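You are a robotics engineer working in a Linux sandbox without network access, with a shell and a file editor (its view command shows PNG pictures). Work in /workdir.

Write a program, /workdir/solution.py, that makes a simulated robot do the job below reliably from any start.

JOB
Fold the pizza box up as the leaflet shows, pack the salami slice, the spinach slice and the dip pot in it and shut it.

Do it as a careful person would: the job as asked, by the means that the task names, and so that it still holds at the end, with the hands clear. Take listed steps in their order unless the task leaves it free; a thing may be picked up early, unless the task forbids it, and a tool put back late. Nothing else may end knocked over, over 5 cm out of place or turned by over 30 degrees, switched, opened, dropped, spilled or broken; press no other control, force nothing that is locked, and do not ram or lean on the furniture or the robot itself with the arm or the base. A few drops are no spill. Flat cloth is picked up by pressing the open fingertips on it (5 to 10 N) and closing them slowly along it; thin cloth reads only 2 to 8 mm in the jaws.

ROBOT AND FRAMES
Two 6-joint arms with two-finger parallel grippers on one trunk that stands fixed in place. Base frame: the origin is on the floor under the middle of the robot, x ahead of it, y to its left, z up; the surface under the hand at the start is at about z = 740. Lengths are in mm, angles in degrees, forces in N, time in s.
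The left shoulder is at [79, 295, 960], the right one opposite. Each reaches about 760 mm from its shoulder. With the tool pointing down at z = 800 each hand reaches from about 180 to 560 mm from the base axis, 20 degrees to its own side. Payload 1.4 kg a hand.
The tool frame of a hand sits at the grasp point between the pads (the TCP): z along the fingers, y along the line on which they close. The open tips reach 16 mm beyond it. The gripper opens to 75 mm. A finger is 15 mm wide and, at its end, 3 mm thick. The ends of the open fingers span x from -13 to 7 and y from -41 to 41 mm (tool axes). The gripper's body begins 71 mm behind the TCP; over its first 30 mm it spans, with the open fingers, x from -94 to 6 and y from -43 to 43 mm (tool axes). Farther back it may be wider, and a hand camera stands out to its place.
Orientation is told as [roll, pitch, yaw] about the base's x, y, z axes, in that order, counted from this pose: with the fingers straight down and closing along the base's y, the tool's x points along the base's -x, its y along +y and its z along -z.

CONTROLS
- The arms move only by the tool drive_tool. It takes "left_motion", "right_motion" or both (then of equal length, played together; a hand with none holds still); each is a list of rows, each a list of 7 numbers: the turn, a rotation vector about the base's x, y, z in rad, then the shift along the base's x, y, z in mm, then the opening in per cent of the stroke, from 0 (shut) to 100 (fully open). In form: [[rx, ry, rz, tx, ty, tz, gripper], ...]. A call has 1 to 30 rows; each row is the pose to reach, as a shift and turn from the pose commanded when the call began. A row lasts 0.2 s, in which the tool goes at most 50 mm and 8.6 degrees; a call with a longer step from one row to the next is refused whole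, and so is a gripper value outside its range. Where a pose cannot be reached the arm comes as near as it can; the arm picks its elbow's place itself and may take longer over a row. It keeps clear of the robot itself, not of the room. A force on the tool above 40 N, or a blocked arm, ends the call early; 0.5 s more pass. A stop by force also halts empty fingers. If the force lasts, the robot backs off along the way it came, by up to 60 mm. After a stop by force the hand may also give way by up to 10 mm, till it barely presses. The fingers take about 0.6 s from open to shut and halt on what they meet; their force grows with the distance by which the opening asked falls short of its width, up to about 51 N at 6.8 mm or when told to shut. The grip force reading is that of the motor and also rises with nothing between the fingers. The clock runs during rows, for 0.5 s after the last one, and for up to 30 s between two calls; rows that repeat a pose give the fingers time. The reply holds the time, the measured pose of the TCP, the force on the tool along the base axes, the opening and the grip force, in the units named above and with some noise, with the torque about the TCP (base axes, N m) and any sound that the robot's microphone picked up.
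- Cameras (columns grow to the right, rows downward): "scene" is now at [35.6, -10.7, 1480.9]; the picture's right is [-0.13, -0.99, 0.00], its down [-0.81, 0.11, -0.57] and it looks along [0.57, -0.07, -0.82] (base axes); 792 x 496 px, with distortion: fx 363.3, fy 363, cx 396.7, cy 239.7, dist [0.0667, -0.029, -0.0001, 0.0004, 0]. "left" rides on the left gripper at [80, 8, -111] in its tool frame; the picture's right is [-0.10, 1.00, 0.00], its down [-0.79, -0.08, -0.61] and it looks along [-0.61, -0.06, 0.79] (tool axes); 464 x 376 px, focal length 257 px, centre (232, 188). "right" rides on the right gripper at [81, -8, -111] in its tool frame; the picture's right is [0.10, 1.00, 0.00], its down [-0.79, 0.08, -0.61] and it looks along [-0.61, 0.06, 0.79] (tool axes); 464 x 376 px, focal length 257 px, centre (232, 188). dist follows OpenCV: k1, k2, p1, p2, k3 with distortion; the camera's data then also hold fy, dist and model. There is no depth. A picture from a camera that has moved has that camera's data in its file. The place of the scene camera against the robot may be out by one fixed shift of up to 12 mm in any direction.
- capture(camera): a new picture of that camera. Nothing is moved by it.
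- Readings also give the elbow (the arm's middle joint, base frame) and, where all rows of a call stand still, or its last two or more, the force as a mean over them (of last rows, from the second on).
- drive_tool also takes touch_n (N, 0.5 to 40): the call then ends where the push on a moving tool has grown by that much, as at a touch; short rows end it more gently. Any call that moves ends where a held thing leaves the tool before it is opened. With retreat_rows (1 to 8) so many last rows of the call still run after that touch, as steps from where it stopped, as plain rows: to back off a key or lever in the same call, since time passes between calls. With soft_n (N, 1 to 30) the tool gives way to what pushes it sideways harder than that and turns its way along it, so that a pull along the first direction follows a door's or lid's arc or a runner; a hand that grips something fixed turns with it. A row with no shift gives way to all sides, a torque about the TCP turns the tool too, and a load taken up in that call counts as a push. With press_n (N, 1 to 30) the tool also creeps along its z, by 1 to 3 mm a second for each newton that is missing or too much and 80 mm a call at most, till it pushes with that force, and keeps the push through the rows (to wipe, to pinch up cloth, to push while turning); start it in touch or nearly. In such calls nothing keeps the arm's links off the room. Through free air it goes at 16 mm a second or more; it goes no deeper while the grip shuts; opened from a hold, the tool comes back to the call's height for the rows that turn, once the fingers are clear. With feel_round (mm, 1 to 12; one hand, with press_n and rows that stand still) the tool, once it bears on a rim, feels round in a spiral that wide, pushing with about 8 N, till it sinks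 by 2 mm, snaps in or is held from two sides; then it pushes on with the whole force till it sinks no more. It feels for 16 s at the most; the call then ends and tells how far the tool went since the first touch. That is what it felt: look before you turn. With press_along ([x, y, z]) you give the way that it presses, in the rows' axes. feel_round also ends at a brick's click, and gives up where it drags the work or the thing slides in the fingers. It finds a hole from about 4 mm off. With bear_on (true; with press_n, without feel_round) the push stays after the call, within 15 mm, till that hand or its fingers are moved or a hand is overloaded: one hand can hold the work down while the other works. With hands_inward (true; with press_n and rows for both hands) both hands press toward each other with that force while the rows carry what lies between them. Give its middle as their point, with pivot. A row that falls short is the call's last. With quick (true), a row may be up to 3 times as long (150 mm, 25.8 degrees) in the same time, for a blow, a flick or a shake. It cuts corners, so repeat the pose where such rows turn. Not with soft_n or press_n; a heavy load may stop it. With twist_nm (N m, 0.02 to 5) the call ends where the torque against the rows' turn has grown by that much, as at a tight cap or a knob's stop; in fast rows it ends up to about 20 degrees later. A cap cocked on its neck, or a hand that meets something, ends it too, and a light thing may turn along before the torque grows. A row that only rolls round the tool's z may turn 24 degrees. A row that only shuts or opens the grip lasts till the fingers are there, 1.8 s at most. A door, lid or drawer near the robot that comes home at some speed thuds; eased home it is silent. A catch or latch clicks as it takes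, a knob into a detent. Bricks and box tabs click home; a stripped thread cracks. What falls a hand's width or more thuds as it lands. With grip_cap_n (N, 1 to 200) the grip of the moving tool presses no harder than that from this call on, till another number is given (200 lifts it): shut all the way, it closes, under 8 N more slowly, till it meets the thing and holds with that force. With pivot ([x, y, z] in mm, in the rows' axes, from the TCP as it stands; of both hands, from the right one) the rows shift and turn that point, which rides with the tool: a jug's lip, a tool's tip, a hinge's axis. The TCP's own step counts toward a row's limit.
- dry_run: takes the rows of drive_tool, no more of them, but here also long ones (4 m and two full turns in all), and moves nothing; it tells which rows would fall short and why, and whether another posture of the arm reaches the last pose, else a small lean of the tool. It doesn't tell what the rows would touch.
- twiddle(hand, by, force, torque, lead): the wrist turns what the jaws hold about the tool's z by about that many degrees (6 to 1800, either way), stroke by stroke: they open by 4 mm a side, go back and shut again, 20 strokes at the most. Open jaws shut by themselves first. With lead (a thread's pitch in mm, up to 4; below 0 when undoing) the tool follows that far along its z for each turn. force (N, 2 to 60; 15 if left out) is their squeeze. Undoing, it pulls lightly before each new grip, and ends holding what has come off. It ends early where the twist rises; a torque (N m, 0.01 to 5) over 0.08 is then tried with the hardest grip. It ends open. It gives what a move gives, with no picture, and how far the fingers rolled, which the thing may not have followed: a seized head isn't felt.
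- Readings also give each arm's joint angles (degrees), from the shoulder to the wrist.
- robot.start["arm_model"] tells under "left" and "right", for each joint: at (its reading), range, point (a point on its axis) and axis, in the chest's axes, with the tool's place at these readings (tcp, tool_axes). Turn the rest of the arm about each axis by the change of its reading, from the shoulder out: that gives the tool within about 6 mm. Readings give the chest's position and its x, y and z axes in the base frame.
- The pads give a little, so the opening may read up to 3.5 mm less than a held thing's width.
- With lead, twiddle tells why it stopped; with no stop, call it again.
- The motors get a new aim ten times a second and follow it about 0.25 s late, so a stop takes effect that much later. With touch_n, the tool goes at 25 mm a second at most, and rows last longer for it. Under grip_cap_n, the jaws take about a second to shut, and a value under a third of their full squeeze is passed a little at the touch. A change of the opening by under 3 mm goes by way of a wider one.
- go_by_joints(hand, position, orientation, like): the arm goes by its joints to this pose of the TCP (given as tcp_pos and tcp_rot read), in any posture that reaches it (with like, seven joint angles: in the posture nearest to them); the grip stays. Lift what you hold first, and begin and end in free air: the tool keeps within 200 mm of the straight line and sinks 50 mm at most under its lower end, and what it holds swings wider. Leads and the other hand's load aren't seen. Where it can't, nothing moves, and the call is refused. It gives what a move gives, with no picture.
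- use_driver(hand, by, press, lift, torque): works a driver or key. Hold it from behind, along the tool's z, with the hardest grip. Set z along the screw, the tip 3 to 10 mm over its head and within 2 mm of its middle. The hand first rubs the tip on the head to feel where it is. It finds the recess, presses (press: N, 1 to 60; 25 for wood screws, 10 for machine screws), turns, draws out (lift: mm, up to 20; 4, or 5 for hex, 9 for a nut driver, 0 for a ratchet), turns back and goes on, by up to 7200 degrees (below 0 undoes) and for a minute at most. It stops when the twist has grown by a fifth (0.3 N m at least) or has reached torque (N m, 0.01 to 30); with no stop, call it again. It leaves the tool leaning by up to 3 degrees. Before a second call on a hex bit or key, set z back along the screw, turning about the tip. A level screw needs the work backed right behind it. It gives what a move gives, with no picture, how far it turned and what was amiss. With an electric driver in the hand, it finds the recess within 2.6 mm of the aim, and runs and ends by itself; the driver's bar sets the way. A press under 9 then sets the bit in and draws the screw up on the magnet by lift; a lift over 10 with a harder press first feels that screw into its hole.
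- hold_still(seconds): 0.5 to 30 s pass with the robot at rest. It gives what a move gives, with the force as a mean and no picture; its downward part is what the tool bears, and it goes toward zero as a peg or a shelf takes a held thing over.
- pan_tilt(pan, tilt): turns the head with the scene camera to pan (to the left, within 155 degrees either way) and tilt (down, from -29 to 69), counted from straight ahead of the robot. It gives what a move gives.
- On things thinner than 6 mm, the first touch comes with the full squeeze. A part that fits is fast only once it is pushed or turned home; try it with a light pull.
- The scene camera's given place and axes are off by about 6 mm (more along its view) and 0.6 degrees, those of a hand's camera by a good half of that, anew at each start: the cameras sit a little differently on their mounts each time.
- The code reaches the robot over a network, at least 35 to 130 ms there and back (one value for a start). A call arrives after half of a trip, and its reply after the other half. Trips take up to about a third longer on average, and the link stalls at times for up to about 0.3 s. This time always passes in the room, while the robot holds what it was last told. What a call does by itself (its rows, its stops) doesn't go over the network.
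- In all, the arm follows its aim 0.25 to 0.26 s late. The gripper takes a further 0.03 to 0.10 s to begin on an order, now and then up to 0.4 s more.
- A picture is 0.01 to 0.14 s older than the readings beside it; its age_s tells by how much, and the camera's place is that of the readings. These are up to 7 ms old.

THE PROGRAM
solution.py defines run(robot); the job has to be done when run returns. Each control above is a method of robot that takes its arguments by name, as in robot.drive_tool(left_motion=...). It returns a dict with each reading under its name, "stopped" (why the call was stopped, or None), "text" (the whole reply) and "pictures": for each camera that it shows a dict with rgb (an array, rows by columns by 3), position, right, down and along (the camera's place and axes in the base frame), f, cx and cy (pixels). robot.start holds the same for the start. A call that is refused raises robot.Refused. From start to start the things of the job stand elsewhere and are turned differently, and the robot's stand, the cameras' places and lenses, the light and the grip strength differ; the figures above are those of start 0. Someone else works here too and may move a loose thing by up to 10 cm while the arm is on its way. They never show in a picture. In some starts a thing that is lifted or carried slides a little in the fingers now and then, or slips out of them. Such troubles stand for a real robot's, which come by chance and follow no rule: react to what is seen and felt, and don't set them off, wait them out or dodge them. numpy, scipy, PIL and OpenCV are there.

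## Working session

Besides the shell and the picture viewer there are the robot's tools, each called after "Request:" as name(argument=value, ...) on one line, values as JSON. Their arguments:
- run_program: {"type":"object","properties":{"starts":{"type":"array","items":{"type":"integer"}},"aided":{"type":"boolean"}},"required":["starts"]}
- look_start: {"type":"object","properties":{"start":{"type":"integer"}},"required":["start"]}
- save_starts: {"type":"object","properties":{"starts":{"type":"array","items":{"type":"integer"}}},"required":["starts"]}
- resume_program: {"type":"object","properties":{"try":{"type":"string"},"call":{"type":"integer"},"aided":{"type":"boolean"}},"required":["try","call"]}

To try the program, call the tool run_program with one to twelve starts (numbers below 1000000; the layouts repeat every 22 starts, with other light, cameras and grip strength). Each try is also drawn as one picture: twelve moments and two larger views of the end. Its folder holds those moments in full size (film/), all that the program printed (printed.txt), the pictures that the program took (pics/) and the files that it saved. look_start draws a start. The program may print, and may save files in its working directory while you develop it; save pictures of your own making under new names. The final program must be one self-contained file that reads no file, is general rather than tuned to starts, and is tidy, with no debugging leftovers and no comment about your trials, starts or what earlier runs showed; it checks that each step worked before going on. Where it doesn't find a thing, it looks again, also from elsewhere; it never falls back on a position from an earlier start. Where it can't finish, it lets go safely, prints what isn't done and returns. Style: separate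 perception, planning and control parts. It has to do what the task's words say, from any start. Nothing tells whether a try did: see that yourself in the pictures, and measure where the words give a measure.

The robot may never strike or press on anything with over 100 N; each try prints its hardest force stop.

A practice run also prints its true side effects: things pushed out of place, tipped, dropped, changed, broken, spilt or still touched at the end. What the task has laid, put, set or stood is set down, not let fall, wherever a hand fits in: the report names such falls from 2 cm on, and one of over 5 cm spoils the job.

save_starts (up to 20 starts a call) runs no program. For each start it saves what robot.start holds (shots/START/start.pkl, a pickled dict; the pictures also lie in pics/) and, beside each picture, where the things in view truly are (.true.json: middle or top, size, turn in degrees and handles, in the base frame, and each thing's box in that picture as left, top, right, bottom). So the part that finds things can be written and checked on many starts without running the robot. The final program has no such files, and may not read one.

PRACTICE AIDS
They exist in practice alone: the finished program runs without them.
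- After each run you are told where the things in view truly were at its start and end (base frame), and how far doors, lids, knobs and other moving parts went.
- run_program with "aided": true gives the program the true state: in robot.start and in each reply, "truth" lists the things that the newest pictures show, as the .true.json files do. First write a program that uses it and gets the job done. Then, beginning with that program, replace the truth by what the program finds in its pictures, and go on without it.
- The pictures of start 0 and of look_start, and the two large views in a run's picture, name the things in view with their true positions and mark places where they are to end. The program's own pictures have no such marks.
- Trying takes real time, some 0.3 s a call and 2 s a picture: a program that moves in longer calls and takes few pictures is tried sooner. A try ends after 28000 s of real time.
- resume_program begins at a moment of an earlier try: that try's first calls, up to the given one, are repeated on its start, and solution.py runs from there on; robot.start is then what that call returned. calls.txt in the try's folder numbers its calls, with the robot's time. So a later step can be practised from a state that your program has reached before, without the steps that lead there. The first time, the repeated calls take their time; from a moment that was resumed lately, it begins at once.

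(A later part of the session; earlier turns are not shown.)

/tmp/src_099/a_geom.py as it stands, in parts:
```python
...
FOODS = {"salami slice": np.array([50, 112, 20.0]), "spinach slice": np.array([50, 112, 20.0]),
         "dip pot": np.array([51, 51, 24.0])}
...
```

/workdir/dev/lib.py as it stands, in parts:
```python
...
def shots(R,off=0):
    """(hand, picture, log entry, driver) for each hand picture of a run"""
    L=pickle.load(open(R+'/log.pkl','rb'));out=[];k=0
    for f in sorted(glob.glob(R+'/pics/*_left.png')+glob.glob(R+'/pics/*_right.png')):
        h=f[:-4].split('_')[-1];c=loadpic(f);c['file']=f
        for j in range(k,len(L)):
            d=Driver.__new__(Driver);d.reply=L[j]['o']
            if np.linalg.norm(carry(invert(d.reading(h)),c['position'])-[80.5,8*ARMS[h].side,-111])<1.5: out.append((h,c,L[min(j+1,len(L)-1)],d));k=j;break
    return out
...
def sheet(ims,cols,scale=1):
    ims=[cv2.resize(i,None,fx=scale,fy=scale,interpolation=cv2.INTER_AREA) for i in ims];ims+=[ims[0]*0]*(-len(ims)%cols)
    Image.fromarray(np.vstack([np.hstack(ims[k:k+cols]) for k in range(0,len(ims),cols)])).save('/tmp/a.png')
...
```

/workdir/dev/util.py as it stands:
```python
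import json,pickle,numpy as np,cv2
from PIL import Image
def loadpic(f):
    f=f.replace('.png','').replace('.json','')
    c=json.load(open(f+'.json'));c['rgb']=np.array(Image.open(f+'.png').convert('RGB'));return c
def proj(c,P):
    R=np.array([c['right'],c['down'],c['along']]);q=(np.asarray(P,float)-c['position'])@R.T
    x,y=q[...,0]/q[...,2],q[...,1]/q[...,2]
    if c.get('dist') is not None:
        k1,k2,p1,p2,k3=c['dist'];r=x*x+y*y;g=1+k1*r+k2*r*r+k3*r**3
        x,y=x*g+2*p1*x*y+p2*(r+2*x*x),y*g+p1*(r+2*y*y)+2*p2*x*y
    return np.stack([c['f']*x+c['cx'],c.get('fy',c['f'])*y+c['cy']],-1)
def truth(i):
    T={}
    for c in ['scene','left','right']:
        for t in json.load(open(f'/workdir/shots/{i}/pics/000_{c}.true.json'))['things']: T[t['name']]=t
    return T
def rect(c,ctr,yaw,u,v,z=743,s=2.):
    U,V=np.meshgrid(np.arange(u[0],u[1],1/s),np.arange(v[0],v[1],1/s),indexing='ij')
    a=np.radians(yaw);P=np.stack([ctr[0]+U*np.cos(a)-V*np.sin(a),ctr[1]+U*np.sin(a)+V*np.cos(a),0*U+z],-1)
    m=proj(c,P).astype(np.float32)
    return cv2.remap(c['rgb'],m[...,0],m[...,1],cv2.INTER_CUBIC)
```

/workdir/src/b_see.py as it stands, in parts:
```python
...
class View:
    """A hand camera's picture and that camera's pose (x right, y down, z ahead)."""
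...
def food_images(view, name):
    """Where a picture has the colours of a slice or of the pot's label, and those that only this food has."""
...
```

Request:
run_program(starts=[232,233,234,235,236,237,238,239,240,241,250,253], aided=false)

```text
start 232: the program ran to its end; ended at 2602 s after 994 calls; force stops 0; side effects: none; picture: runs/100_start232/film.png
truly, at the start (base frame, mm): pizza box middle [349.0, 164.0, 741.0], turned 65.0 degrees; salami slice middle [712.0, -8.0, 760.0], turned 137.0 degrees; pizza box inside top [348.0, 165.0, 743.0], turned 65.0 degrees; spinach slice middle [648.0, -70.0, 760.0], turned 131.0 degrees; dip pot middle [588.0, -135.0, 762.0], turned 144.0 degrees; pizza box right side middle [398.0, 270.0, 741.0], turned to 0.0 degrees (shut 90.0, open 0.0); pizza box back wall middle [239.0, 215.0, 741.0], turned to -0.0 degrees (shut 90.0, open 0.0); pizza box right back ear middle [288.0, 320.0, 741.0], turned to 0.0 degrees (shut 90.0, open 0.0); pizza box left side middle [301.0, 59.0, 741.0], turned to 0.0 degrees (shut 90.0, open 0.0); pizza box front wall middle [459.0, 113.0, 741.0], turned to -0.0 degrees (shut 90.0, open 0.0); pizza box left back ear middle [191.0, 110.0, 741.0], turned to 0.0 degrees (shut 90.0, open 0.0); pizza box right front ear middle [509.0, 218.0, 741.0], turned to -0.0 degrees (shut 90.0, open 0.0); pizza box wall top middle [485.0, 102.0, 741.0], turned to -0.0 degrees (shut 90.0, open 0.0); pizza box inner wall middle [510.0, 90.0, 741.0], turned to 0.0 degrees (shut 90.0, open 0.0); pizza box left front ear middle [412.0, 7.0, 741.0], turned to -0.0 degrees (shut 90.0, open 0.0); pizza box lid middle [134.0, 264.0, 741.0], turned to 0.0 degrees (shut 90.0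, open 0.0)
truly, at the end (base frame, mm): pizza box middle [388.0, 97.0, 741.0], turned 18.0 degrees; salami slice middle [433.0, 98.0, 753.0], turned -73.0 degrees; pizza box inside top [388.0, 99.0, 743.0], turned 18.0 degrees; spinach slice middle [350.0, 68.0, 753.0], turned -72.0 degrees; dip pot middle [367.0, 160.0, 755.0], turned 86.0 degrees; pizza box left back ear middle [299.0, 167.0, 766.0], turned to 89.5 degrees (shut 90.0, open 0.0); pizza box back wall middle [359.0, 191.0, 766.0], turned to 87.5 degrees (shut 90.0, open 0.0)
truly, parts that move: pizza box right side turns from 90 (shut) to 0 (open) degrees: 0 at the start, 0 to 141.7 on the way, 89.5 at the end; pizza box back wall turns from 90 (shut) to 0 (open) degrees: -0 at the start, -0.7 to 90.5 on the way, 87.5 at the end; pizza box right back ear turns from 90 (shut) to 0 (open) degrees: 0 at the start, -12.1 to 142.3 on the way, 89.4 at the end; pizza box left side turns from 90 (shut) to 0 (open) degrees: 0 at the start, 0 to 140.5 on the way, 89.5 at the end; pizza box front wall turns from 90 (shut) to 0 (open) degrees: -0 at the start, -2.3 to 90.7 on the way, 89.6 at the end; pizza box left back ear turns from 90 (shut) to 0 (open) degrees: 0 at the start, -9.4 to 146 on the way, 89.5 at the end; pizza box right front ear turns from 90 (shut) to 0 (open) degrees: -0 at the start, -11.8 to 143.6 on the way, 89.6 at the end; pizza box wall top turns from 90 (shut) to 0 (open) degrees: -0 at the start, -3.3 to 80.2 on the way, 77.3 at the end
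The box is folded, packed and shut.

start 233: the program ran to its end; ended at 2466 s after 942 calls; force stops 0; side effects: none; picture: runs/100_start233/film.png
truly, at the start (base frame, mm): pizza box middle [392.0, 114.0, 741.0], turned 71.0 degrees; salami slice middle [686.0, 10.0, 760.0], turned 171.0 degrees; pizza box inside top [391.0, 115.0, 743.0], turned 71.0 degrees; spinach slice middle [668.0, -78.0, 760.0], turned 165.0 degrees; dip pot middle [654.0, -165.0, 762.0], turned 178.0 degrees; pizza box back wall middle [277.0, 154.0, 741.0], turned to -0.0 degrees (shut 90.0, open 0.0); pizza box left back ear middle [240.0, 44.0, 741.0], turned to 0.0 degrees (shut 90.0, open 0.0); pizza box left side middle [355.0, 4.0, 741.0], turned to 0.0 degrees (shut 90.0, open 0.0); pizza box right back ear middle [315.0, 263.0, 741.0], turned to 0.0 degrees (shut 90.0, open 0.0); pizza box right side middle [430.0, 224.0, 741.0], turned to 0.0 degrees (shut 90.0, open 0.0); pizza box lid middle [168.0, 191.0, 741.0], turned to -0.0 degrees (shut 90.0, open 0.0); pizza box left lid wing middle [130.0, 91.0, 741.0], turned to 0.0 degrees (shut 90.0, open 0.0); pizza box right lid wing middle [199.0, 293.0, 741.0], turned to 0.0 degrees (shut 90.0, open 0.0); pizza box front wall middle [507.0, 75.0, 741.0], turned to -0.0 degrees (shut 90.0, open 0.0); pizza box left front ear middle [471.0, -35.0, 741.0], turned to -0.0 degrees (shut 90.0, open 0.0); pizza box wall top middle [533.0, 66.0, 741.0], turned to -0.0 degrees (shut 90.0, open 0.0)
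truly, at the end (base frame, mm): pizza box middle [409.0, 144.0, 741.0], turned 14.0 degrees; pizza box inside top [408.0, 146.0, 743.0], turned 14.0 degrees; pizza box back wall middle [384.0, 239.0, 766.0], turned to 87.6 degrees (shut 90.0, open 0.0); pizza box lid middle [407.0, 151.0, 787.0], turned to 94.5 degrees (shut 90.0, open 0.0); pizza box left lid wing middle [325.0, 127.0, 768.0], turned to 95.8 degrees (shut 90.0, open 0.0); pizza box left side middle [320.0, 121.0, 766.0], turned to 89.6 degrees (shut 90.0, open 0.0)
truly, parts that move: pizza box back wall turns from 90 (shut) to 0 (open) degrees: -0 at the start, -0.4 to 90.5 on the way, 87.6 at the end; pizza box left back ear turns from 90 (shut) to 0 (open) degrees: 0 at the start, -11.3 to 146.7 on the way, 89.4 at the end; pizza box left side turns from 90 (shut) to 0 (open) degrees: 0 at the start, 0 to 141.4 on the way, 89.6 at the end; pizza box right back ear turns from 90 (shut) to 0 (open) degrees: 0 at the start, -17 to 150.5 on the way, 89.6 at the end; pizza box right side turns from 90 (shut) to 0 (open) degrees: 0 at the start, 0 to 143.7 on the way, 89.6 at the end; pizza box lid turns from 90 (shut) to 0 (open) degrees: -0 at the start, -0.1 to 94.5 on the way, 94.5 at the end; pizza box left lid wing turns from 90 (shut) to 0 (open) degrees: 0 at the start, 0 to 166.5 on the way, 95.8 at the end; pizza box right lid wing turns from 90 (shut) to 0 (open) degrees: 0 at the start, 0 to 162.9 on the way, 90.4 at the end
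The box is folded, packed and shut.

start 234: the program ran to its end; ended at 2126 s after 844 calls; force stops 0; side effects: none; picture: runs/100_start234/film.png
truly, at the start (base frame, mm): pizza box middle [397.0, 80.0, 741.0], turned 58.0 degrees; salami slice middle [682.0, -104.0, 760.0], turned -2.0 degrees; pizza box inside top [395.0, 81.0, 743.0], turned 58.0 degrees; spinach slice middle [690.0, -14.0, 760.0], turned -8.0 degrees; dip pot middle [693.0, 74.0, 762.0], turned 5.0 degrees; pizza box left side middle [336.0, -19.0, 741.0], turned to 0.0 degrees (shut 90.0, open 0.0); pizza box back wall middle [294.0, 144.0, 741.0], turned to -0.0 degrees (shut 90.0, open 0.0); pizza box right back ear middle [355.0, 242.0, 741.0], turned to 0.0 degrees (shut 90.0, open 0.0); pizza box right side middle [458.0, 179.0, 741.0], turned to 0.0 degrees (shut 90.0, open 0.0); pizza box left front ear middle [441.0, -83.0, 741.0], turned to -0.0 degrees (shut 90.0, open 0.0); pizza box left back ear middle [233.0, 44.0, 741.0], turned to 0.0 degrees (shut 90.0, open 0.0); pizza box lid middle [195.0, 204.0, 741.0], turned to 0.0 degrees (shut 90.0, open 0.0); pizza box right lid wing middle [247.0, 297.0, 741.0], turned to 0.0 degrees (shut 90.0, open 0.0); pizza box front wall middle [500.0, 17.0, 741.0], turned to -0.0 degrees (shut 90.0, open 0.0); pizza box right front ear middle [562.0, 115.0, 741.0], turned to -0.0 degrees (shut 90.0, open 0.0); pizza box wall top middle [524.0, 2.0, 741.0], turned to -0.0 degrees (shut 90.0, open 0.0)
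truly, at the end (base frame, mm): pizza box middle [430.0, 75.0, 741.0], turned 19.0 degrees; pizza box left back ear middle [339.0, 143.0, 766.0], turned to 89.4 degrees (shut 90.0, open 0.0)
truly, parts that move: pizza box left side turns from 90 (shut) to 0 (open) degrees: 0 at the start, 0 to 140.8 on the way, 89.5 at the end; pizza box back wall turns from 90 (shut) to 0 (open) degrees: -0 at the start, -0.9 to 90.5 on the way, 87.5 at the end; pizza box right back ear turns from 90 (shut) to 0 (open) degrees: 0 at the start, -14.6 to 145.4 on the way, 89.4 at the end; pizza box right side turns from 90 (shut) to 0 (open) degrees: 0 at the start, 0 to 142.9 on the way, 89.5 at the end; pizza box left front ear turns from 90 (shut) to 0 (open) degrees: -0 at the start, -9.8 to 143.4 on the way, 89.6 at the end; pizza box left back ear turns from 90 (shut) to 0 (open) degrees: 0 at the start, -10.1 to 148.1 on the way, 89.4 at the end; pizza box lid turns from 90 (shut) to 0 (open) degrees: 0 at the start, -0.1 to 93.9 on the way, 93.9 at the end; pizza box right lid wing turns from 90 (shut) to 0 (open) degrees: 0 at the start, 0 to 163.3 on the way, 91.2 at the end
Trying to fold the right lid wing: a move ended early: stopped in row 9 (left hand): the arm was blocked (hand on something outside); the commanded pose is now the measured one.
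The box is folded, packed and shut.

start 235: the program ran to its end; ended at 2370 s after 886 calls; force stops 1, the hardest at 40 N; side effects: none; picture: runs/100_start235/film.png
truly, at the start (base frame, mm): pizza box middle [322.0, 103.0, 741.0], turned 24.0 degrees; salami slice middle [590.0, -319.0, 760.0], turned 62.0 degrees; pizza box inside top [322.0, 104.0, 743.0], turned 24.0 degrees; spinach slice middle [513.0, -273.0, 760.0], turned 56.0 degrees; dip pot middle [435.0, -232.0, 762.0], turned 69.0 degrees; pizza box left side middle [216.0, 55.0, 741.0], turned to 0.0 degrees (shut 90.0, open 0.0); pizza box left front ear middle [267.0, -57.0, 741.0], turned to -0.0 degrees (shut 90.0, open 0.0); dark wooden board middle [515.0, -274.0, 745.0], turned 59.0 degrees; pizza box front wall middle [372.0, -8.0, 741.0], turned to -0.0 degrees (shut 90.0, open 0.0); pizza box wall top middle [384.0, -33.0, 741.0], turned to -0.0 degrees (shut 90.0, open 0.0); pizza box inner wall middle [395.0, -58.0, 741.0], turned to 0.0 degrees (shut 90.0, open 0.0); pizza box back wall middle [272.0, 213.0, 741.0], turned to -0.0 degrees (shut 90.0, open 0.0); pizza box right side middle [428.0, 150.0, 741.0], turned to 0.0 degrees (shut 90.0, open 0.0); pizza box right front ear middle [478.0, 39.0, 741.0], turned to -0.0 degrees (shut 90.0, open 0.0); pizza box right back ear middle [378.0, 260.0, 741.0], turned to 0.0 degrees (shut 90.0, open 0.0); pizza box lid middle [225.0, 319.0, 741.0], turned to 0.0 degrees (shut 90.0, open 0.0)
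truly, at the end (base frame, mm): pizza box middle [412.0, 29.0, 741.0], turned 13.0 degrees; pizza box inside top [412.0, 31.0, 743.0], turned 13.0 degrees
truly, parts that move: pizza box left side turns from 90 (shut) to 0 (open) degrees: 0 at the start, 0 to 144.4 on the way, 89.5 at the end; pizza box left front ear turns from 90 (shut) to 0 (open) degrees: -0 at the start, -18.6 to 143.6 on the way, 89.6 at the end; pizza box front wall turns from 90 (shut) to 0 (open) degrees: -0 at the start, -0.3 to 90.6 on the way, 89.6 at the end; pizza box wall top turns from 90 (shut) to 0 (open) degrees: -0 at the start, -0.8 to 81.2 on the way, 77.7 at the end; pizza box inner wall turns from 90 (shut) to 0 (open) degrees: 0 at the start, 0 to 122.3 on the way, 101.3 at the end; pizza box back wall turns from 90 (shut) to 0 (open) degrees: -0 at the start, -0.9 to 90.5 on the way, 87.5 at the end; pizza box right side turns from 90 (shut) to 0 (open) degrees: 0 at the start, 0 to 143.4 on the way, 89.5 at the end; pizza box right front ear turns from 90 (shut) to 0 (open) degrees: -0 at the start, -15.5 to 143.2 on the way, 89.6 at the end
Trying to fold the left side: a move ended early: out of reach.
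Trying to roll the front wall: a move ended early: stopped in row 3 (right hand): the force on the tool passed its limit at 40 N (the readings are from after the stop); the commanded pose is now the measured one.
The box is folded, packed and shut.

start 236: the program ran to its end; ended at 2150 s after 842 calls; force stops 0; side effects: none; picture: runs/100_start236/film.png
truly, at the start (base frame, mm): pizza box middle [396.0, 28.0, 741.0], turned 29.0 degrees; salami slice middle [472.0, -278.0, 760.0], turned -94.0 degrees; pizza box inside top [395.0, 30.0, 743.0], turned 29.0 degrees; spinach slice middle [561.0, -289.0, 760.0], turned -100.0 degrees; dip pot middle [649.0, -295.0, 762.0], turned -87.0 degrees; pizza box left back ear middle [235.0, 77.0, 741.0], turned to 0.0 degrees (shut 90.0, open 0.0); pizza box left side middle [294.0, -28.0, 741.0], turned to 0.0 degrees (shut 90.0, open 0.0); pizza box back wall middle [336.0, 134.0, 741.0], turned to -0.0 degrees (shut 90.0, open 0.0); pizza box left front ear middle [354.0, -135.0, 741.0], turned to -0.0 degrees (shut 90.0, open 0.0); pizza box left lid wing middle [186.0, 187.0, 741.0], turned to 0.0 degrees (shut 90.0, open 0.0); pizza box lid middle [280.0, 235.0, 741.0], turned to 0.0 degrees (shut 90.0, open 0.0); pizza box front wall middle [455.0, -78.0, 741.0], turned to -0.0 degrees (shut 90.0, open 0.0); pizza box inner wall middle [482.0, -126.0, 741.0], turned to -0.0 degrees (shut 90.0, open 0.0); pizza box wall top middle [468.0, -102.0, 741.0], turned to -0.0 degrees (shut 90.0, open 0.0); pizza box right back ear middle [438.0, 190.0, 741.0], turned to 0.0 degrees (shut 90.0, open 0.0); pizza box right side middle [497.0, 85.0, 741.0], turned to 0.0 degrees (shut 90.0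, open 0.0)
truly, at the end (base frame, mm): 
truly, parts that move: pizza box left back ear turns from 90 (shut) to 0 (open) degrees: 0 at the start, -11.5 to 148 on the way, 89.4 at the end; pizza box left side turns from 90 (shut) to 0 (open) degrees: 0 at the start, 0 to 141.4 on the way, 89.5 at the end; pizza box back wall turns from 90 (shut) to 0 (open) degrees: -0 at the start, -0.4 to 90.6 on the way, 87.5 at the end; pizza box left front ear turns from 90 (shut) to 0 (open) degrees: -0 at the start, -11.2 to 143.5 on the way, 89.6 at the end; pizza box left lid wing turns from 90 (shut) to 0 (open) degrees: 0 at the start, 0 to 163.9 on the way, 91 at the end; pizza box lid turns from 90 (shut) to 0 (open) degrees: 0 at the start, -0.2 to 93.9 on the way, 93.9 at the end; pizza box front wall turns from 90 (shut) to 0 (open) degrees: -0 at the start, -0.2 to 90.6 on the way, 89.6 at the end; pizza box inner wall turns from 90 (shut) to 0 (open) degrees: -0 at the start, -0 to 123.4 on the way, 101.5 at the end
Trying to fold the right lid wing: a move ended early: stopped in row 22 (left hand): the arm was blocked (hand on something outside); the commanded pose is now the measured one.
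The box is folded, packed and shut.

start 237: the program ran to its end; ended at 2244 s after 925 calls; force stops 1, the hardest at 40 N; side effects: none; picture: runs/100_start237/film.png
truly, at the start (base frame, mm): pizza box middle [423.0, 220.0, 741.0], turned 47.0 degrees; salami slice middle [692.0, 52.0, 760.0], turned 157.0 degrees; pizza box inside top [421.0, 222.0, 743.0], turned 47.0 degrees; spinach slice middle [653.0, -29.0, 760.0], turned 151.0 degrees; dip pot middle [618.0, -110.0, 762.0], turned 164.0 degrees; pizza box left side middle [344.0, 135.0, 741.0], turned to 0.0 degrees (shut 90.0, open 0.0); pizza box left back ear middle [255.0, 217.0, 741.0], turned to 0.0 degrees (shut 90.0, open 0.0); pizza box back wall middle [333.0, 303.0, 741.0], turned to -0.0 degrees (shut 90.0, open 0.0); pizza box left front ear middle [434.0, 52.0, 741.0], turned to -0.0 degrees (shut 90.0, open 0.0); pizza box front wall middle [512.0, 138.0, 741.0], turned to -0.0 degrees (shut 90.0, open 0.0); pizza box right side middle [501.0, 306.0, 741.0], turned to 0.0 degrees (shut 90.0, open 0.0); pizza box right back ear middle [413.0, 387.0, 741.0], turned to 0.0 degrees (shut 90.0, open 0.0); pizza box lid middle [248.0, 381.0, 741.0], turned to 0.0 degrees (shut 90.0, open 0.0); pizza box wall top middle [532.0, 119.0, 741.0], turned to -0.0 degrees (shut 90.0, open 0.0); pizza box inner wall middle [552.0, 101.0, 741.0], turned to 0.0 degrees (shut 90.0, open 0.0); pizza box right front ear middle [591.0, 222.0, 741.0], turned to -0.0 degrees (shut 90.0, open 0.0)
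truly, at the end (base frame, mm): pizza box left back ear middle [344.0, 167.0, 766.0], turned to 89.5 degrees (shut 90.0, open 0.0); pizza box back wall middle [404.0, 190.0, 766.0], turned to 87.5 degrees (shut 90.0, open 0.0)
truly, parts that move: pizza box left side turns from 90 (shut) to 0 (open) degrees: 0 at the start, 0 to 141.3 on the way, 89.5 at the end; pizza box left back ear turns from 90 (shut) to 0 (open) degrees: 0 at the start, -11.2 to 147 on the way, 89.5 at the end; pizza box back wall turns from 90 (shut) to 0 (open) degrees: -0 at the start, -0.7 to 90.5 on the way, 87.5 at the end; pizza box left front ear turns from 90 (shut) to 0 (open) degrees: -0 at the start, -10.9 to 143.3 on the way, 89.6 at the end; pizza box front wall turns from 90 (shut) to 0 (open) degrees: -0 at the start, -0.3 to 90.5 on the way, 89.6 at the end; pizza box right side turns from 90 (shut) to 0 (open) degrees: 0 at the start, -0.1 to 140.3 on the way, 89.5 at the end; pizza box right back ear turns from 90 (shut) to 0 (open) degrees: 0 at the start, -8.9 to 136.1 on the way, 89.4 at the end; pizza box lid turns from 90 (shut) to 0 (open) degrees: 0 at the start, -0.1 to 93.9 on the way, 93.9 at the end
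Trying to fold the right side: a move ended early: stopped in row 5 (left hand): the force on the tool passed its limit at 40 N (the readings are from after the stop); the commanded pose is now the measured one.
The box is folded, packed and shut.

start 238: the program ran to its end; ended at 2520 s after 999 calls; force stops 2, the hardest at 40 N; side effects: none; picture: runs/100_start238/film.png
truly, at the start (base frame, mm): pizza box middle [308.0, 70.0, 741.0], turned 48.0 degrees; salami slice middle [654.0, -290.0, 760.0], turned 38.0 degrees; pizza box inside top [307.0, 71.0, 743.0], turned 48.0 degrees; spinach slice middle [602.0, -216.0, 760.0], turned 32.0 degrees; dip pot middle [547.0, -148.0, 762.0], turned 45.0 degrees; pizza box right side middle [386.0, 156.0, 741.0], turned to 0.0 degrees (shut 90.0, open 0.0); pizza box back wall middle [218.0, 151.0, 741.0], turned to -0.0 degrees (shut 90.0, open 0.0); pizza box right back ear middle [297.0, 237.0, 741.0], turned to 0.0 degrees (shut 90.0, open 0.0); pizza box front wall middle [398.0, -12.0, 741.0], turned to -0.0 degrees (shut 90.0, open 0.0); pizza box left side middle [230.0, -16.0, 741.0], turned to 0.0 degrees (shut 90.0, open 0.0); pizza box right front ear middle [477.0, 73.0, 741.0], turned to -0.0 degrees (shut 90.0, open 0.0); pizza box wall top middle [419.0, -31.0, 741.0], turned to -0.0 degrees (shut 90.0, open 0.0); pizza box inner wall middle [439.0, -49.0, 741.0], turned to 0.0 degrees (shut 90.0, open 0.0); pizza box left front ear middle [321.0, -99.0, 741.0], turned to -0.0 degrees (shut 90.0, open 0.0); pizza box lid middle [132.0, 229.0, 741.0], turned to 0.0 degrees (shut 90.0, open 0.0); pizza box right lid wing middle [201.0, 310.0, 741.0], turned to 0.0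 degrees (shut 90.0, open 0.0)
truly, at the end (base frame, mm): pizza box inside top [414.0, 0.0, 743.0], turned 20.0 degrees; pizza box leaflet middle [480.0, 388.0, 873.0], turned -44.0 degrees
truly, parts that move: pizza box right side turns from 90 (shut) to 0 (open) degrees: 0 at the start, 0 to 142 on the way, 89.5 at the end; pizza box back wall turns from 90 (shut) to 0 (open) degrees: -0 at the start, -0.3 to 90.6 on the way, 87.5 at the end; pizza box right back ear turns from 90 (shut) to 0 (open) degrees: 0 at the start, -12.7 to 150.1 on the way, 89.4 at the end; pizza box front wall turns from 90 (shut) to 0 (open) degrees: -0 at the start, -0.2 to 90.5 on the way, 89.6 at the end; pizza box left side turns from 90 (shut) to 0 (open) degrees: 0 at the start, 0 to 141.9 on the way, 89.5 at the end; pizza box right front ear turns from 90 (shut) to 0 (open) degrees: -0 at the start, -12.4 to 143.8 on the way, 89.6 at the end; pizza box wall top turns from 90 (shut) to 0 (open) degrees: -0 at the start, -0.8 to 79.7 on the way, 77.3 at the end; pizza box inner wall turns from 90 (shut) to 0 (open) degrees: 0 at the start, -0.2 to 120.8 on the way, 101.7 at the end
Trying to fold the right side: a move ended early: stopped in row 2 (left hand): the force on the tool passed its limit at 40 N (the readings are from after the stop); the commanded pose is now the measured one.
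Trying to fold the right side: a move ended early: stopped in row 1 (left hand): the force on the tool passed its limit at 40 N (the readings are from after the stop); the commanded pose is now the measured one.
The box is folded, packed and shut.

start 239: the program ran to its end; ended at 2231 s after 868 calls; force stops 0; side effects: none; picture: runs/100_start239/film.png
truly, at the start (base frame, mm): pizza box middle [356.0, 25.0, 741.0], turned 39.0 degrees; salami slice middle [658.0, -64.0, 760.0], turned 166.0 degrees; pizza box inside top [355.0, 26.0, 743.0], turned 39.0 degrees; spinach slice middle [631.0, -150.0, 760.0], turned 160.0 degrees; dip pot middle [610.0, -236.0, 762.0], turned 173.0 degrees; pizza box left front ear middle [343.0, -144.0, 741.0], turned to -0.0 degrees (shut 90.0, open 0.0); pizza box back wall middle [280.0, 119.0, 741.0], turned to -0.0 degrees (shut 90.0, open 0.0); pizza box left back ear middle [190.0, 45.0, 741.0], turned to 0.0 degrees (shut 90.0, open 0.0); pizza box inner wall middle [467.0, -113.0, 741.0], turned to 0.0 degrees (shut 90.0, open 0.0); pizza box wall top middle [450.0, -91.0, 741.0], turned to -0.0 degrees (shut 90.0, open 0.0); pizza box left side middle [266.0, -48.0, 741.0], turned to 0.0 degrees (shut 90.0, open 0.0); pizza box front wall middle [432.0, -70.0, 741.0], turned to -0.0 degrees (shut 90.0, open 0.0); pizza box lid middle [207.0, 209.0, 741.0], turned to 0.0 degrees (shut 90.0, open 0.0); pizza box left lid wing middle [122.0, 145.0, 741.0], turned to 0.0 degrees (shut 90.0, open 0.0); pizza box right back ear middle [370.0, 191.0, 741.0], turned to 0.0 degrees (shut 90.0, open 0.0); pizza box right side middle [446.0, 98.0, 741.0], turned to 0.0 degrees (shut 90.0, open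 0.0)
truly, at the end (base frame, mm): 
truly, parts that move: pizza box left front ear turns from 90 (shut) to 0 (open) degrees: -0 at the start, -12.3 to 143.7 on the way, 89.6 at the end; pizza box back wall turns from 90 (shut) to 0 (open) degrees: -0 at the start, -0.8 to 90.5 on the way, 87.5 at the end; pizza box left back ear turns from 90 (shut) to 0 (open) degrees: 0 at the start, -12.6 to 147.4 on the way, 89.4 at the end; pizza box inner wall turns from 90 (shut) to 0 (open) degrees: 0 at the start, -0.2 to 122 on the way, 101.7 at the end; pizza box wall top turns from 90 (shut) to 0 (open) degrees: -0 at the start, -0.8 to 80 on the way, 77.3 at the end; pizza box left side turns from 90 (shut) to 0 (open) degrees: 0 at the start, 0 to 141.9 on the way, 89.5 at the end; pizza box front wall turns from 90 (shut) to 0 (open) degrees: -0 at the start, -0.3 to 90.6 on the way, 89.6 at the end; pizza box lid turns from 90 (shut) to 0 (open) degrees: 0 at the start, -0.2 to 93.9 on the way, 93.9 at the end
The box is folded, packed and shut.

start 240: the program ran to its end; ended at 2414 s after 921 calls; force stops 1, the hardest at 40 N; side effects: none; picture: runs/100_start240/film.png
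truly, at the start (base frame, mm): pizza box middle [429.0, 125.0, 741.0], turned 64.0 degrees; salami slice middle [699.0, -28.0, 760.0], turned 158.0 degrees; pizza box inside top [428.0, 126.0, 743.0], turned 64.0 degrees; spinach slice middle [660.0, -110.0, 760.0], turned 152.0 degrees; dip pot middle [626.0, -191.0, 762.0], turned 165.0 degrees; pizza box back wall middle [321.0, 179.0, 741.0], turned to -0.0 degrees (shut 90.0, open 0.0); pizza box left back ear middle [270.0, 75.0, 741.0], turned to 0.0 degrees (shut 90.0, open 0.0); pizza box lid middle [217.0, 231.0, 741.0], turned to 0.0 degrees (shut 90.0, open 0.0); pizza box left lid wing middle [167.0, 137.0, 741.0], turned to 0.0 degrees (shut 90.0, open 0.0); pizza box left side middle [378.0, 21.0, 741.0], turned to 0.0 degrees (shut 90.0, open 0.0); pizza box right back ear middle [373.0, 283.0, 741.0], turned to 0.0 degrees (shut 90.0, open 0.0); pizza box right lid wing middle [261.0, 327.0, 741.0], turned to 0.0 degrees (shut 90.0, open 0.0); pizza box right side middle [481.0, 229.0, 741.0], turned to 0.0 degrees (shut 90.0, open 0.0); pizza box left front ear middle [487.0, -33.0, 741.0], turned to -0.0 degrees (shut 90.0, open 0.0); pizza box front wall middle [538.0, 72.0, 741.0], turned to -0.0 degrees (shut 90.0, open 0.0); pizza box wall top middle [563.0, 59.0, 741.0], turned to -0.0 degrees (shut 90.0, open 0.0)
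truly, at the end (base frame, mm): pizza box inside top [448.0, 109.0, 743.0], turned 16.0 degrees; pizza box back wall middle [422.0, 202.0, 766.0], turned to 87.6 degrees (shut 90.0, open 0.0)
truly, parts that move: pizza box back wall turns from 90 (shut) to 0 (open) degrees: -0 at the start, -0.2 to 90.5 on the way, 87.6 at the end; pizza box left back ear turns from 90 (shut) to 0 (open) degrees: 0 at the start, -12.6 to 147.7 on the way, 89.4 at the end; pizza box lid turns from 90 (shut) to 0 (open) degrees: 0 at the start, -0.3 to 94.5 on the way, 94.5 at the end; pizza box left lid wing turns from 90 (shut) to 0 (open) degrees: 0 at the start, 0 to 164.4 on the way, 93.5 at the end; pizza box left side turns from 90 (shut) to 0 (open) degrees: 0 at the start, 0 to 141.9 on the way, 89.6 at the end; pizza box right back ear turns from 90 (shut) to 0 (open) degrees: 0 at the start, -14.2 to 147.9 on the way, 89.5 at the end; pizza box right lid wing turns from 90 (shut) to 0 (open) degrees: 0 at the start, 0 to 158.9 on the way, 89 at the end; pizza box right side turns from 90 (shut) to 0 (open) degrees: 0 at the start, 0 to 142.7 on the way, 89.6 at the end
The box is folded, packed and shut.

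start 241: the program ran to its end; ended at 2418 s after 968 calls; force stops 0; side effects: none; picture: runs/100_start241/film.png
truly, at the start (base frame, mm): pizza box middle [349.0, 197.0, 741.0], turned 59.0 degrees; salami slice middle [548.0, 4.0, 760.0], turned -121.0 degrees; pizza box inside top [347.0, 198.0, 743.0], turned 59.0 degrees; spinach slice middle [623.0, -46.0, 760.0], turned -127.0 degrees; dip pot middle [699.0, -91.0, 762.0], turned -114.0 degrees; pizza box left front ear middle [395.0, 35.0, 741.0], turned to -0.0 degrees (shut 90.0, open 0.0); pizza box left side middle [289.0, 97.0, 741.0], turned to 0.0 degrees (shut 90.0, open 0.0); pizza box back wall middle [244.0, 259.0, 741.0], turned to -0.0 degrees (shut 90.0, open 0.0); pizza box left back ear middle [186.0, 159.0, 741.0], turned to 0.0 degrees (shut 90.0, open 0.0); pizza box front wall middle [453.0, 135.0, 741.0], turned to -0.0 degrees (shut 90.0, open 0.0); pizza box right side middle [408.0, 297.0, 741.0], turned to 0.0 degrees (shut 90.0, open 0.0); pizza box right back ear middle [304.0, 358.0, 741.0], turned to 0.0 degrees (shut 90.0, open 0.0); pizza box wall top middle [477.0, 121.0, 741.0], turned to -0.0 degrees (shut 90.0, open 0.0); pizza box lid middle [145.0, 318.0, 741.0], turned to 0.0 degrees (shut 90.0, open 0.0); pizza box left lid wing middle [88.0, 228.0, 741.0], turned to 0.0 degrees (shut 90.0, open 0.0); pizza box inner wall middle [501.0, 107.0, 741.0], turned to 0.0 degrees (shut 90.0, open 0.0)
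truly, at the end (base frame, mm): pizza box middle [415.0, 152.0, 741.0], turned 10.0 degrees; pizza box inside top [414.0, 153.0, 743.0], turned 10.0 degrees; pizza box back wall middle [397.0, 248.0, 766.0], turned to 87.5 degrees (shut 90.0, open 0.0); pizza box lid middle [413.0, 159.0, 788.0], turned to 93.9 degrees (shut 90.0, open 0.0); pizza box left lid wing middle [330.0, 140.0, 769.0], turned to 94.5 degrees (shut 90.0, open 0.0); pizza box left side middle [324.0, 135.0, 766.0], turned to 89.5 degrees (shut 90.0, open 0.0)
truly, parts that move: pizza box left front ear turns from 90 (shut) to 0 (open) degrees: -0 at the start, -12 to 143.3 on the way, 89.6 at the end; pizza box left side turns from 90 (shut) to 0 (open) degrees: 0 at the start, 0 to 141.8 on the way, 89.5 at the end; pizza box back wall turns from 90 (shut) to 0 (open) degrees: -0 at the start, -0.3 to 90.5 on the way, 87.5 at the end; pizza box left back ear turns from 90 (shut) to 0 (open) degrees: 0 at the start, -12.2 to 147.3 on the way, 89.4 at the end; pizza box front wall turns from 90 (shut) to 0 (open) degrees: -0 at the start, -0.2 to 90.6 on the way, 89.6 at the end; pizza box right side turns from 90 (shut) to 0 (open) degrees: 0 at the start, 0 to 142.6 on the way, 89.5 at the end; pizza box right back ear turns from 90 (shut) to 0 (open) degrees: 0 at the start, -14 to 146.5 on the way, 89.5 at the end; pizza box wall top turns from 90 (shut) to 0 (open) degrees: -0 at the start, -0.9 to 80 on the way, 77 at the end
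The box is folded, packed and shut.

start 250: the program ran to its end; ended at 2253 s after 873 calls; force stops 0; side effects: none; picture: runs/100_start250/film.png
truly, at the start (base frame, mm): pizza box middle [391.0, 165.0, 741.0], turned 40.0 degrees; salami slice middle [681.0, -9.0, 760.0], turned 133.0 degrees; pizza box inside top [389.0, 166.0, 743.0], turned 40.0 degrees; spinach slice middle [612.0, -67.0, 760.0], turned 127.0 degrees; dip pot middle [547.0, -127.0, 762.0], turned 140.0 degrees; pizza box left side middle [302.0, 90.0, 741.0], turned to 0.0 degrees (shut 90.0, open 0.0); pizza box left front ear middle [381.0, -3.0, 741.0], turned to -0.0 degrees (shut 90.0, open 0.0); pizza box left back ear middle [224.0, 182.0, 741.0], turned to 0.0 degrees (shut 90.0, open 0.0); pizza box back wall middle [312.0, 258.0, 741.0], turned to -0.0 degrees (shut 90.0, open 0.0); pizza box front wall middle [469.0, 72.0, 741.0], turned to -0.0 degrees (shut 90.0, open 0.0); pizza box wall top middle [487.0, 51.0, 741.0], turned to -0.0 degrees (shut 90.0, open 0.0); pizza box right side middle [479.0, 240.0, 741.0], turned to 0.0 degrees (shut 90.0, open 0.0); pizza box inner wall middle [505.0, 30.0, 741.0], turned to 0.0 degrees (shut 90.0, open 0.0); pizza box left lid wing middle [154.0, 280.0, 741.0], turned to 0.0 degrees (shut 90.0, open 0.0); pizza box right back ear middle [401.0, 332.0, 741.0], turned to 0.0 degrees (shut 90.0, open 0.0); pizza box lid middle [237.0, 346.0, 741.0], turned to 0.0 degrees (shut 90.0, open 0.0)
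truly, at the end (base frame, mm): pizza box middle [372.0, 76.0, 741.0], turned 17.0 degrees; salami slice middle [420.0, 73.0, 753.0], turned -72.0 degrees; pizza box inside top [372.0, 77.0, 743.0], turned 17.0 degrees; spinach slice middle [334.0, 48.0, 753.0], turned -73.0 degrees; dip pot middle [354.0, 142.0, 755.0], turned 169.0 degrees; pizza box left back ear middle [283.0, 146.0, 766.0], turned to 89.4 degrees (shut 90.0, open 0.0); pizza box back wall middle [343.0, 169.0, 766.0], turned to 87.5 degrees (shut 90.0, open 0.0)
truly, parts that move: pizza box left side turns from 90 (shut) to 0 (open) degrees: 0 at the start, 0 to 142.5 on the way, 89.5 at the end; pizza box left front ear turns from 90 (shut) to 0 (open) degrees: -0 at the start, -13.5 to 143.5 on the way, 89.6 at the end; pizza box left back ear turns from 90 (shut) to 0 (open) degrees: 0 at the start, -13.8 to 146.6 on the way, 89.4 at the end; pizza box back wall turns from 90 (shut) to 0 (open) degrees: -0 at the start, -1.2 to 90.5 on the way, 87.5 at the end; pizza box front wall turns from 90 (shut) to 0 (open) degrees: -0 at the start, -0.4 to 90.6 on the way, 89.6 at the end; pizza box wall top turns from 90 (shut) to 0 (open) degrees: -0 at the start, -0.7 to 80.2 on the way, 77.3 at the end; pizza box right side turns from 90 (shut) to 0 (open) degrees: 0 at the start, 0 to 143.3 on the way, 89.5 at the end; pizza box inner wall turns from 90 (shut) to 0 (open) degrees: 0 at the start, 0 to 123.1 on the way, 101.6 at the end
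Trying to fold the inner wall: a move ended early: stopped in row 7 (left hand): the arm was blocked (hand on something outside); the commanded pose is now the measured one.
The box is folded, packed and shut.

start 253: the program ran to its end; ended at 2116 s after 876 calls; force stops 1, the hardest at 40 N; side effects: none; picture: runs/100_start253/film.png
truly, at the start (base frame, mm): pizza box middle [355.0, 139.0, 741.0], turned 27.0 degrees; salami slice middle [687.0, -49.0, 760.0], turned 132.0 degrees; pizza box inside top [354.0, 141.0, 743.0], turned 27.0 degrees; spinach slice middle [617.0, -105.0, 760.0], turned 126.0 degrees; dip pot middle [552.0, -165.0, 762.0], turned 139.0 degrees; pizza box left side middle [251.0, 87.0, 741.0], turned to 0.0 degrees (shut 90.0, open 0.0); pizza box back wall middle [300.0, 248.0, 741.0], turned to -0.0 degrees (shut 90.0, open 0.0); pizza box left back ear middle [197.0, 195.0, 741.0], turned to 0.0 degrees (shut 90.0, open 0.0); pizza box left front ear middle [307.0, -22.0, 741.0], turned to -0.0 degrees (shut 90.0, open 0.0); pizza box front wall middle [410.0, 31.0, 741.0], turned to -0.0 degrees (shut 90.0, open 0.0); pizza box right side middle [458.0, 192.0, 741.0], turned to 0.0 degrees (shut 90.0, open 0.0); pizza box right back ear middle [404.0, 300.0, 741.0], turned to 0.0 degrees (shut 90.0, open 0.0); pizza box wall top middle [422.0, 6.0, 741.0], turned to -0.0 degrees (shut 90.0, open 0.0); pizza box inner wall middle [435.0, -18.0, 741.0], turned to 0.0 degrees (shut 90.0, open 0.0); pizza box lid middle [247.0, 351.0, 741.0], turned to 0.0 degrees (shut 90.0, open 0.0); pizza box left lid wing middle [151.0, 306.0, 741.0], turned to 0.0 degrees (shut 90.0, open 0.0)
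truly, at the end (base frame, mm): pizza box middle [393.0, 15.0, 741.0], turned 27.0 degrees; salami slice middle [438.0, 24.0, 753.0], turned -63.0 degrees; pizza box inside top [392.0, 17.0, 743.0], turned 27.0 degrees; spinach slice middle [366.0, -21.0, 753.0], turned -64.0 degrees; dip pot middle [365.0, 75.0, 755.0], turned -141.0 degrees
truly, parts that move: pizza box left side turns from 90 (shut) to 0 (open) degrees: 0 at the start, 0 to 140.8 on the way, 89.5 at the end; pizza box back wall turns from 90 (shut) to 0 (open) degrees: -0 at the start, -1.1 to 90.6 on the way, 87.5 at the end; pizza box left back ear turns from 90 (shut) to 0 (open) degrees: 0 at the start, -9.3 to 146.6 on the way, 89.4 at the end; pizza box left front ear turns from 90 (shut) to 0 (open) degrees: -0 at the start, -9.2 to 143.6 on the way, 89.6 at the end; pizza box front wall turns from 90 (shut) to 0 (open) degrees: -0 at the start, -0.4 to 90.6 on the way, 89.6 at the end; pizza box right side turns from 90 (shut) to 0 (open) degrees: 0 at the start, 0 to 140.5 on the way, 89.5 at the end; pizza box right back ear turns from 90 (shut) to 0 (open) degrees: 0 at the start, -1 to 144.8 on the way, 90.3 at the end; pizza box wall top turns from 90 (shut) to 0 (open) degrees: -0 at the start, -1.4 to 79.8 on the way, 77.3 at the end
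Trying to fold the left side: a move ended early: stopped in row 8 (left hand): the force on the tool passed its limit at 40 N (the readings are from after the stop); the commanded pose is now the measured one.
Trying to fold the inner wall: a move ended early: stopped in row 7 (left hand): the arm was blocked (hand on something outside); the commanded pose is now the measured one.
The box is folded, packed and shut.
```

```bash
cd /workdir; cat > dev/ck.py <<'E'
from lib import *
def pics(R): return sorted(glob.glob(R+'/pics/*_left.png')+glob.glob(R+'/pics/*_right.png'),key=lambda f:int(f.split('/')[-1].split('_')[0]))
def lab(f,t):
    im=np.array(Image.open(f).convert('RGB'))[:260];cv2.putText(im,t+' '+f.split('/')[-1][:-4],(5,250),0,.7,(255,0,0),2);return im
def full(f):
    v=View(loadpic(f),'left',None,None);return min(cv2.erode(food_images(v,n)[1],np.ones((3,3))).sum()/k for n,k in zip(FOODS,(1,1,.7)))*(v.white.mean()>.05)
ims=[]
for R in sorted(glob.glob(f'/workdir/runs/{sys.argv[1]}_*')):
    F=pics(R);s=[full(f) for f in F[-16:-5]];k=max(i for i in range(len(s)) if s[i]>=.6*max(s))
    ims+=[lab(F[-16+k],R[-3:]),lab(F[-2],R[-3:]),lab(F[-1],R[-3:])]
sheet(ims,6,.7)
E
cd dev; ./py ck.py 100
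```

```text
(no output)
```

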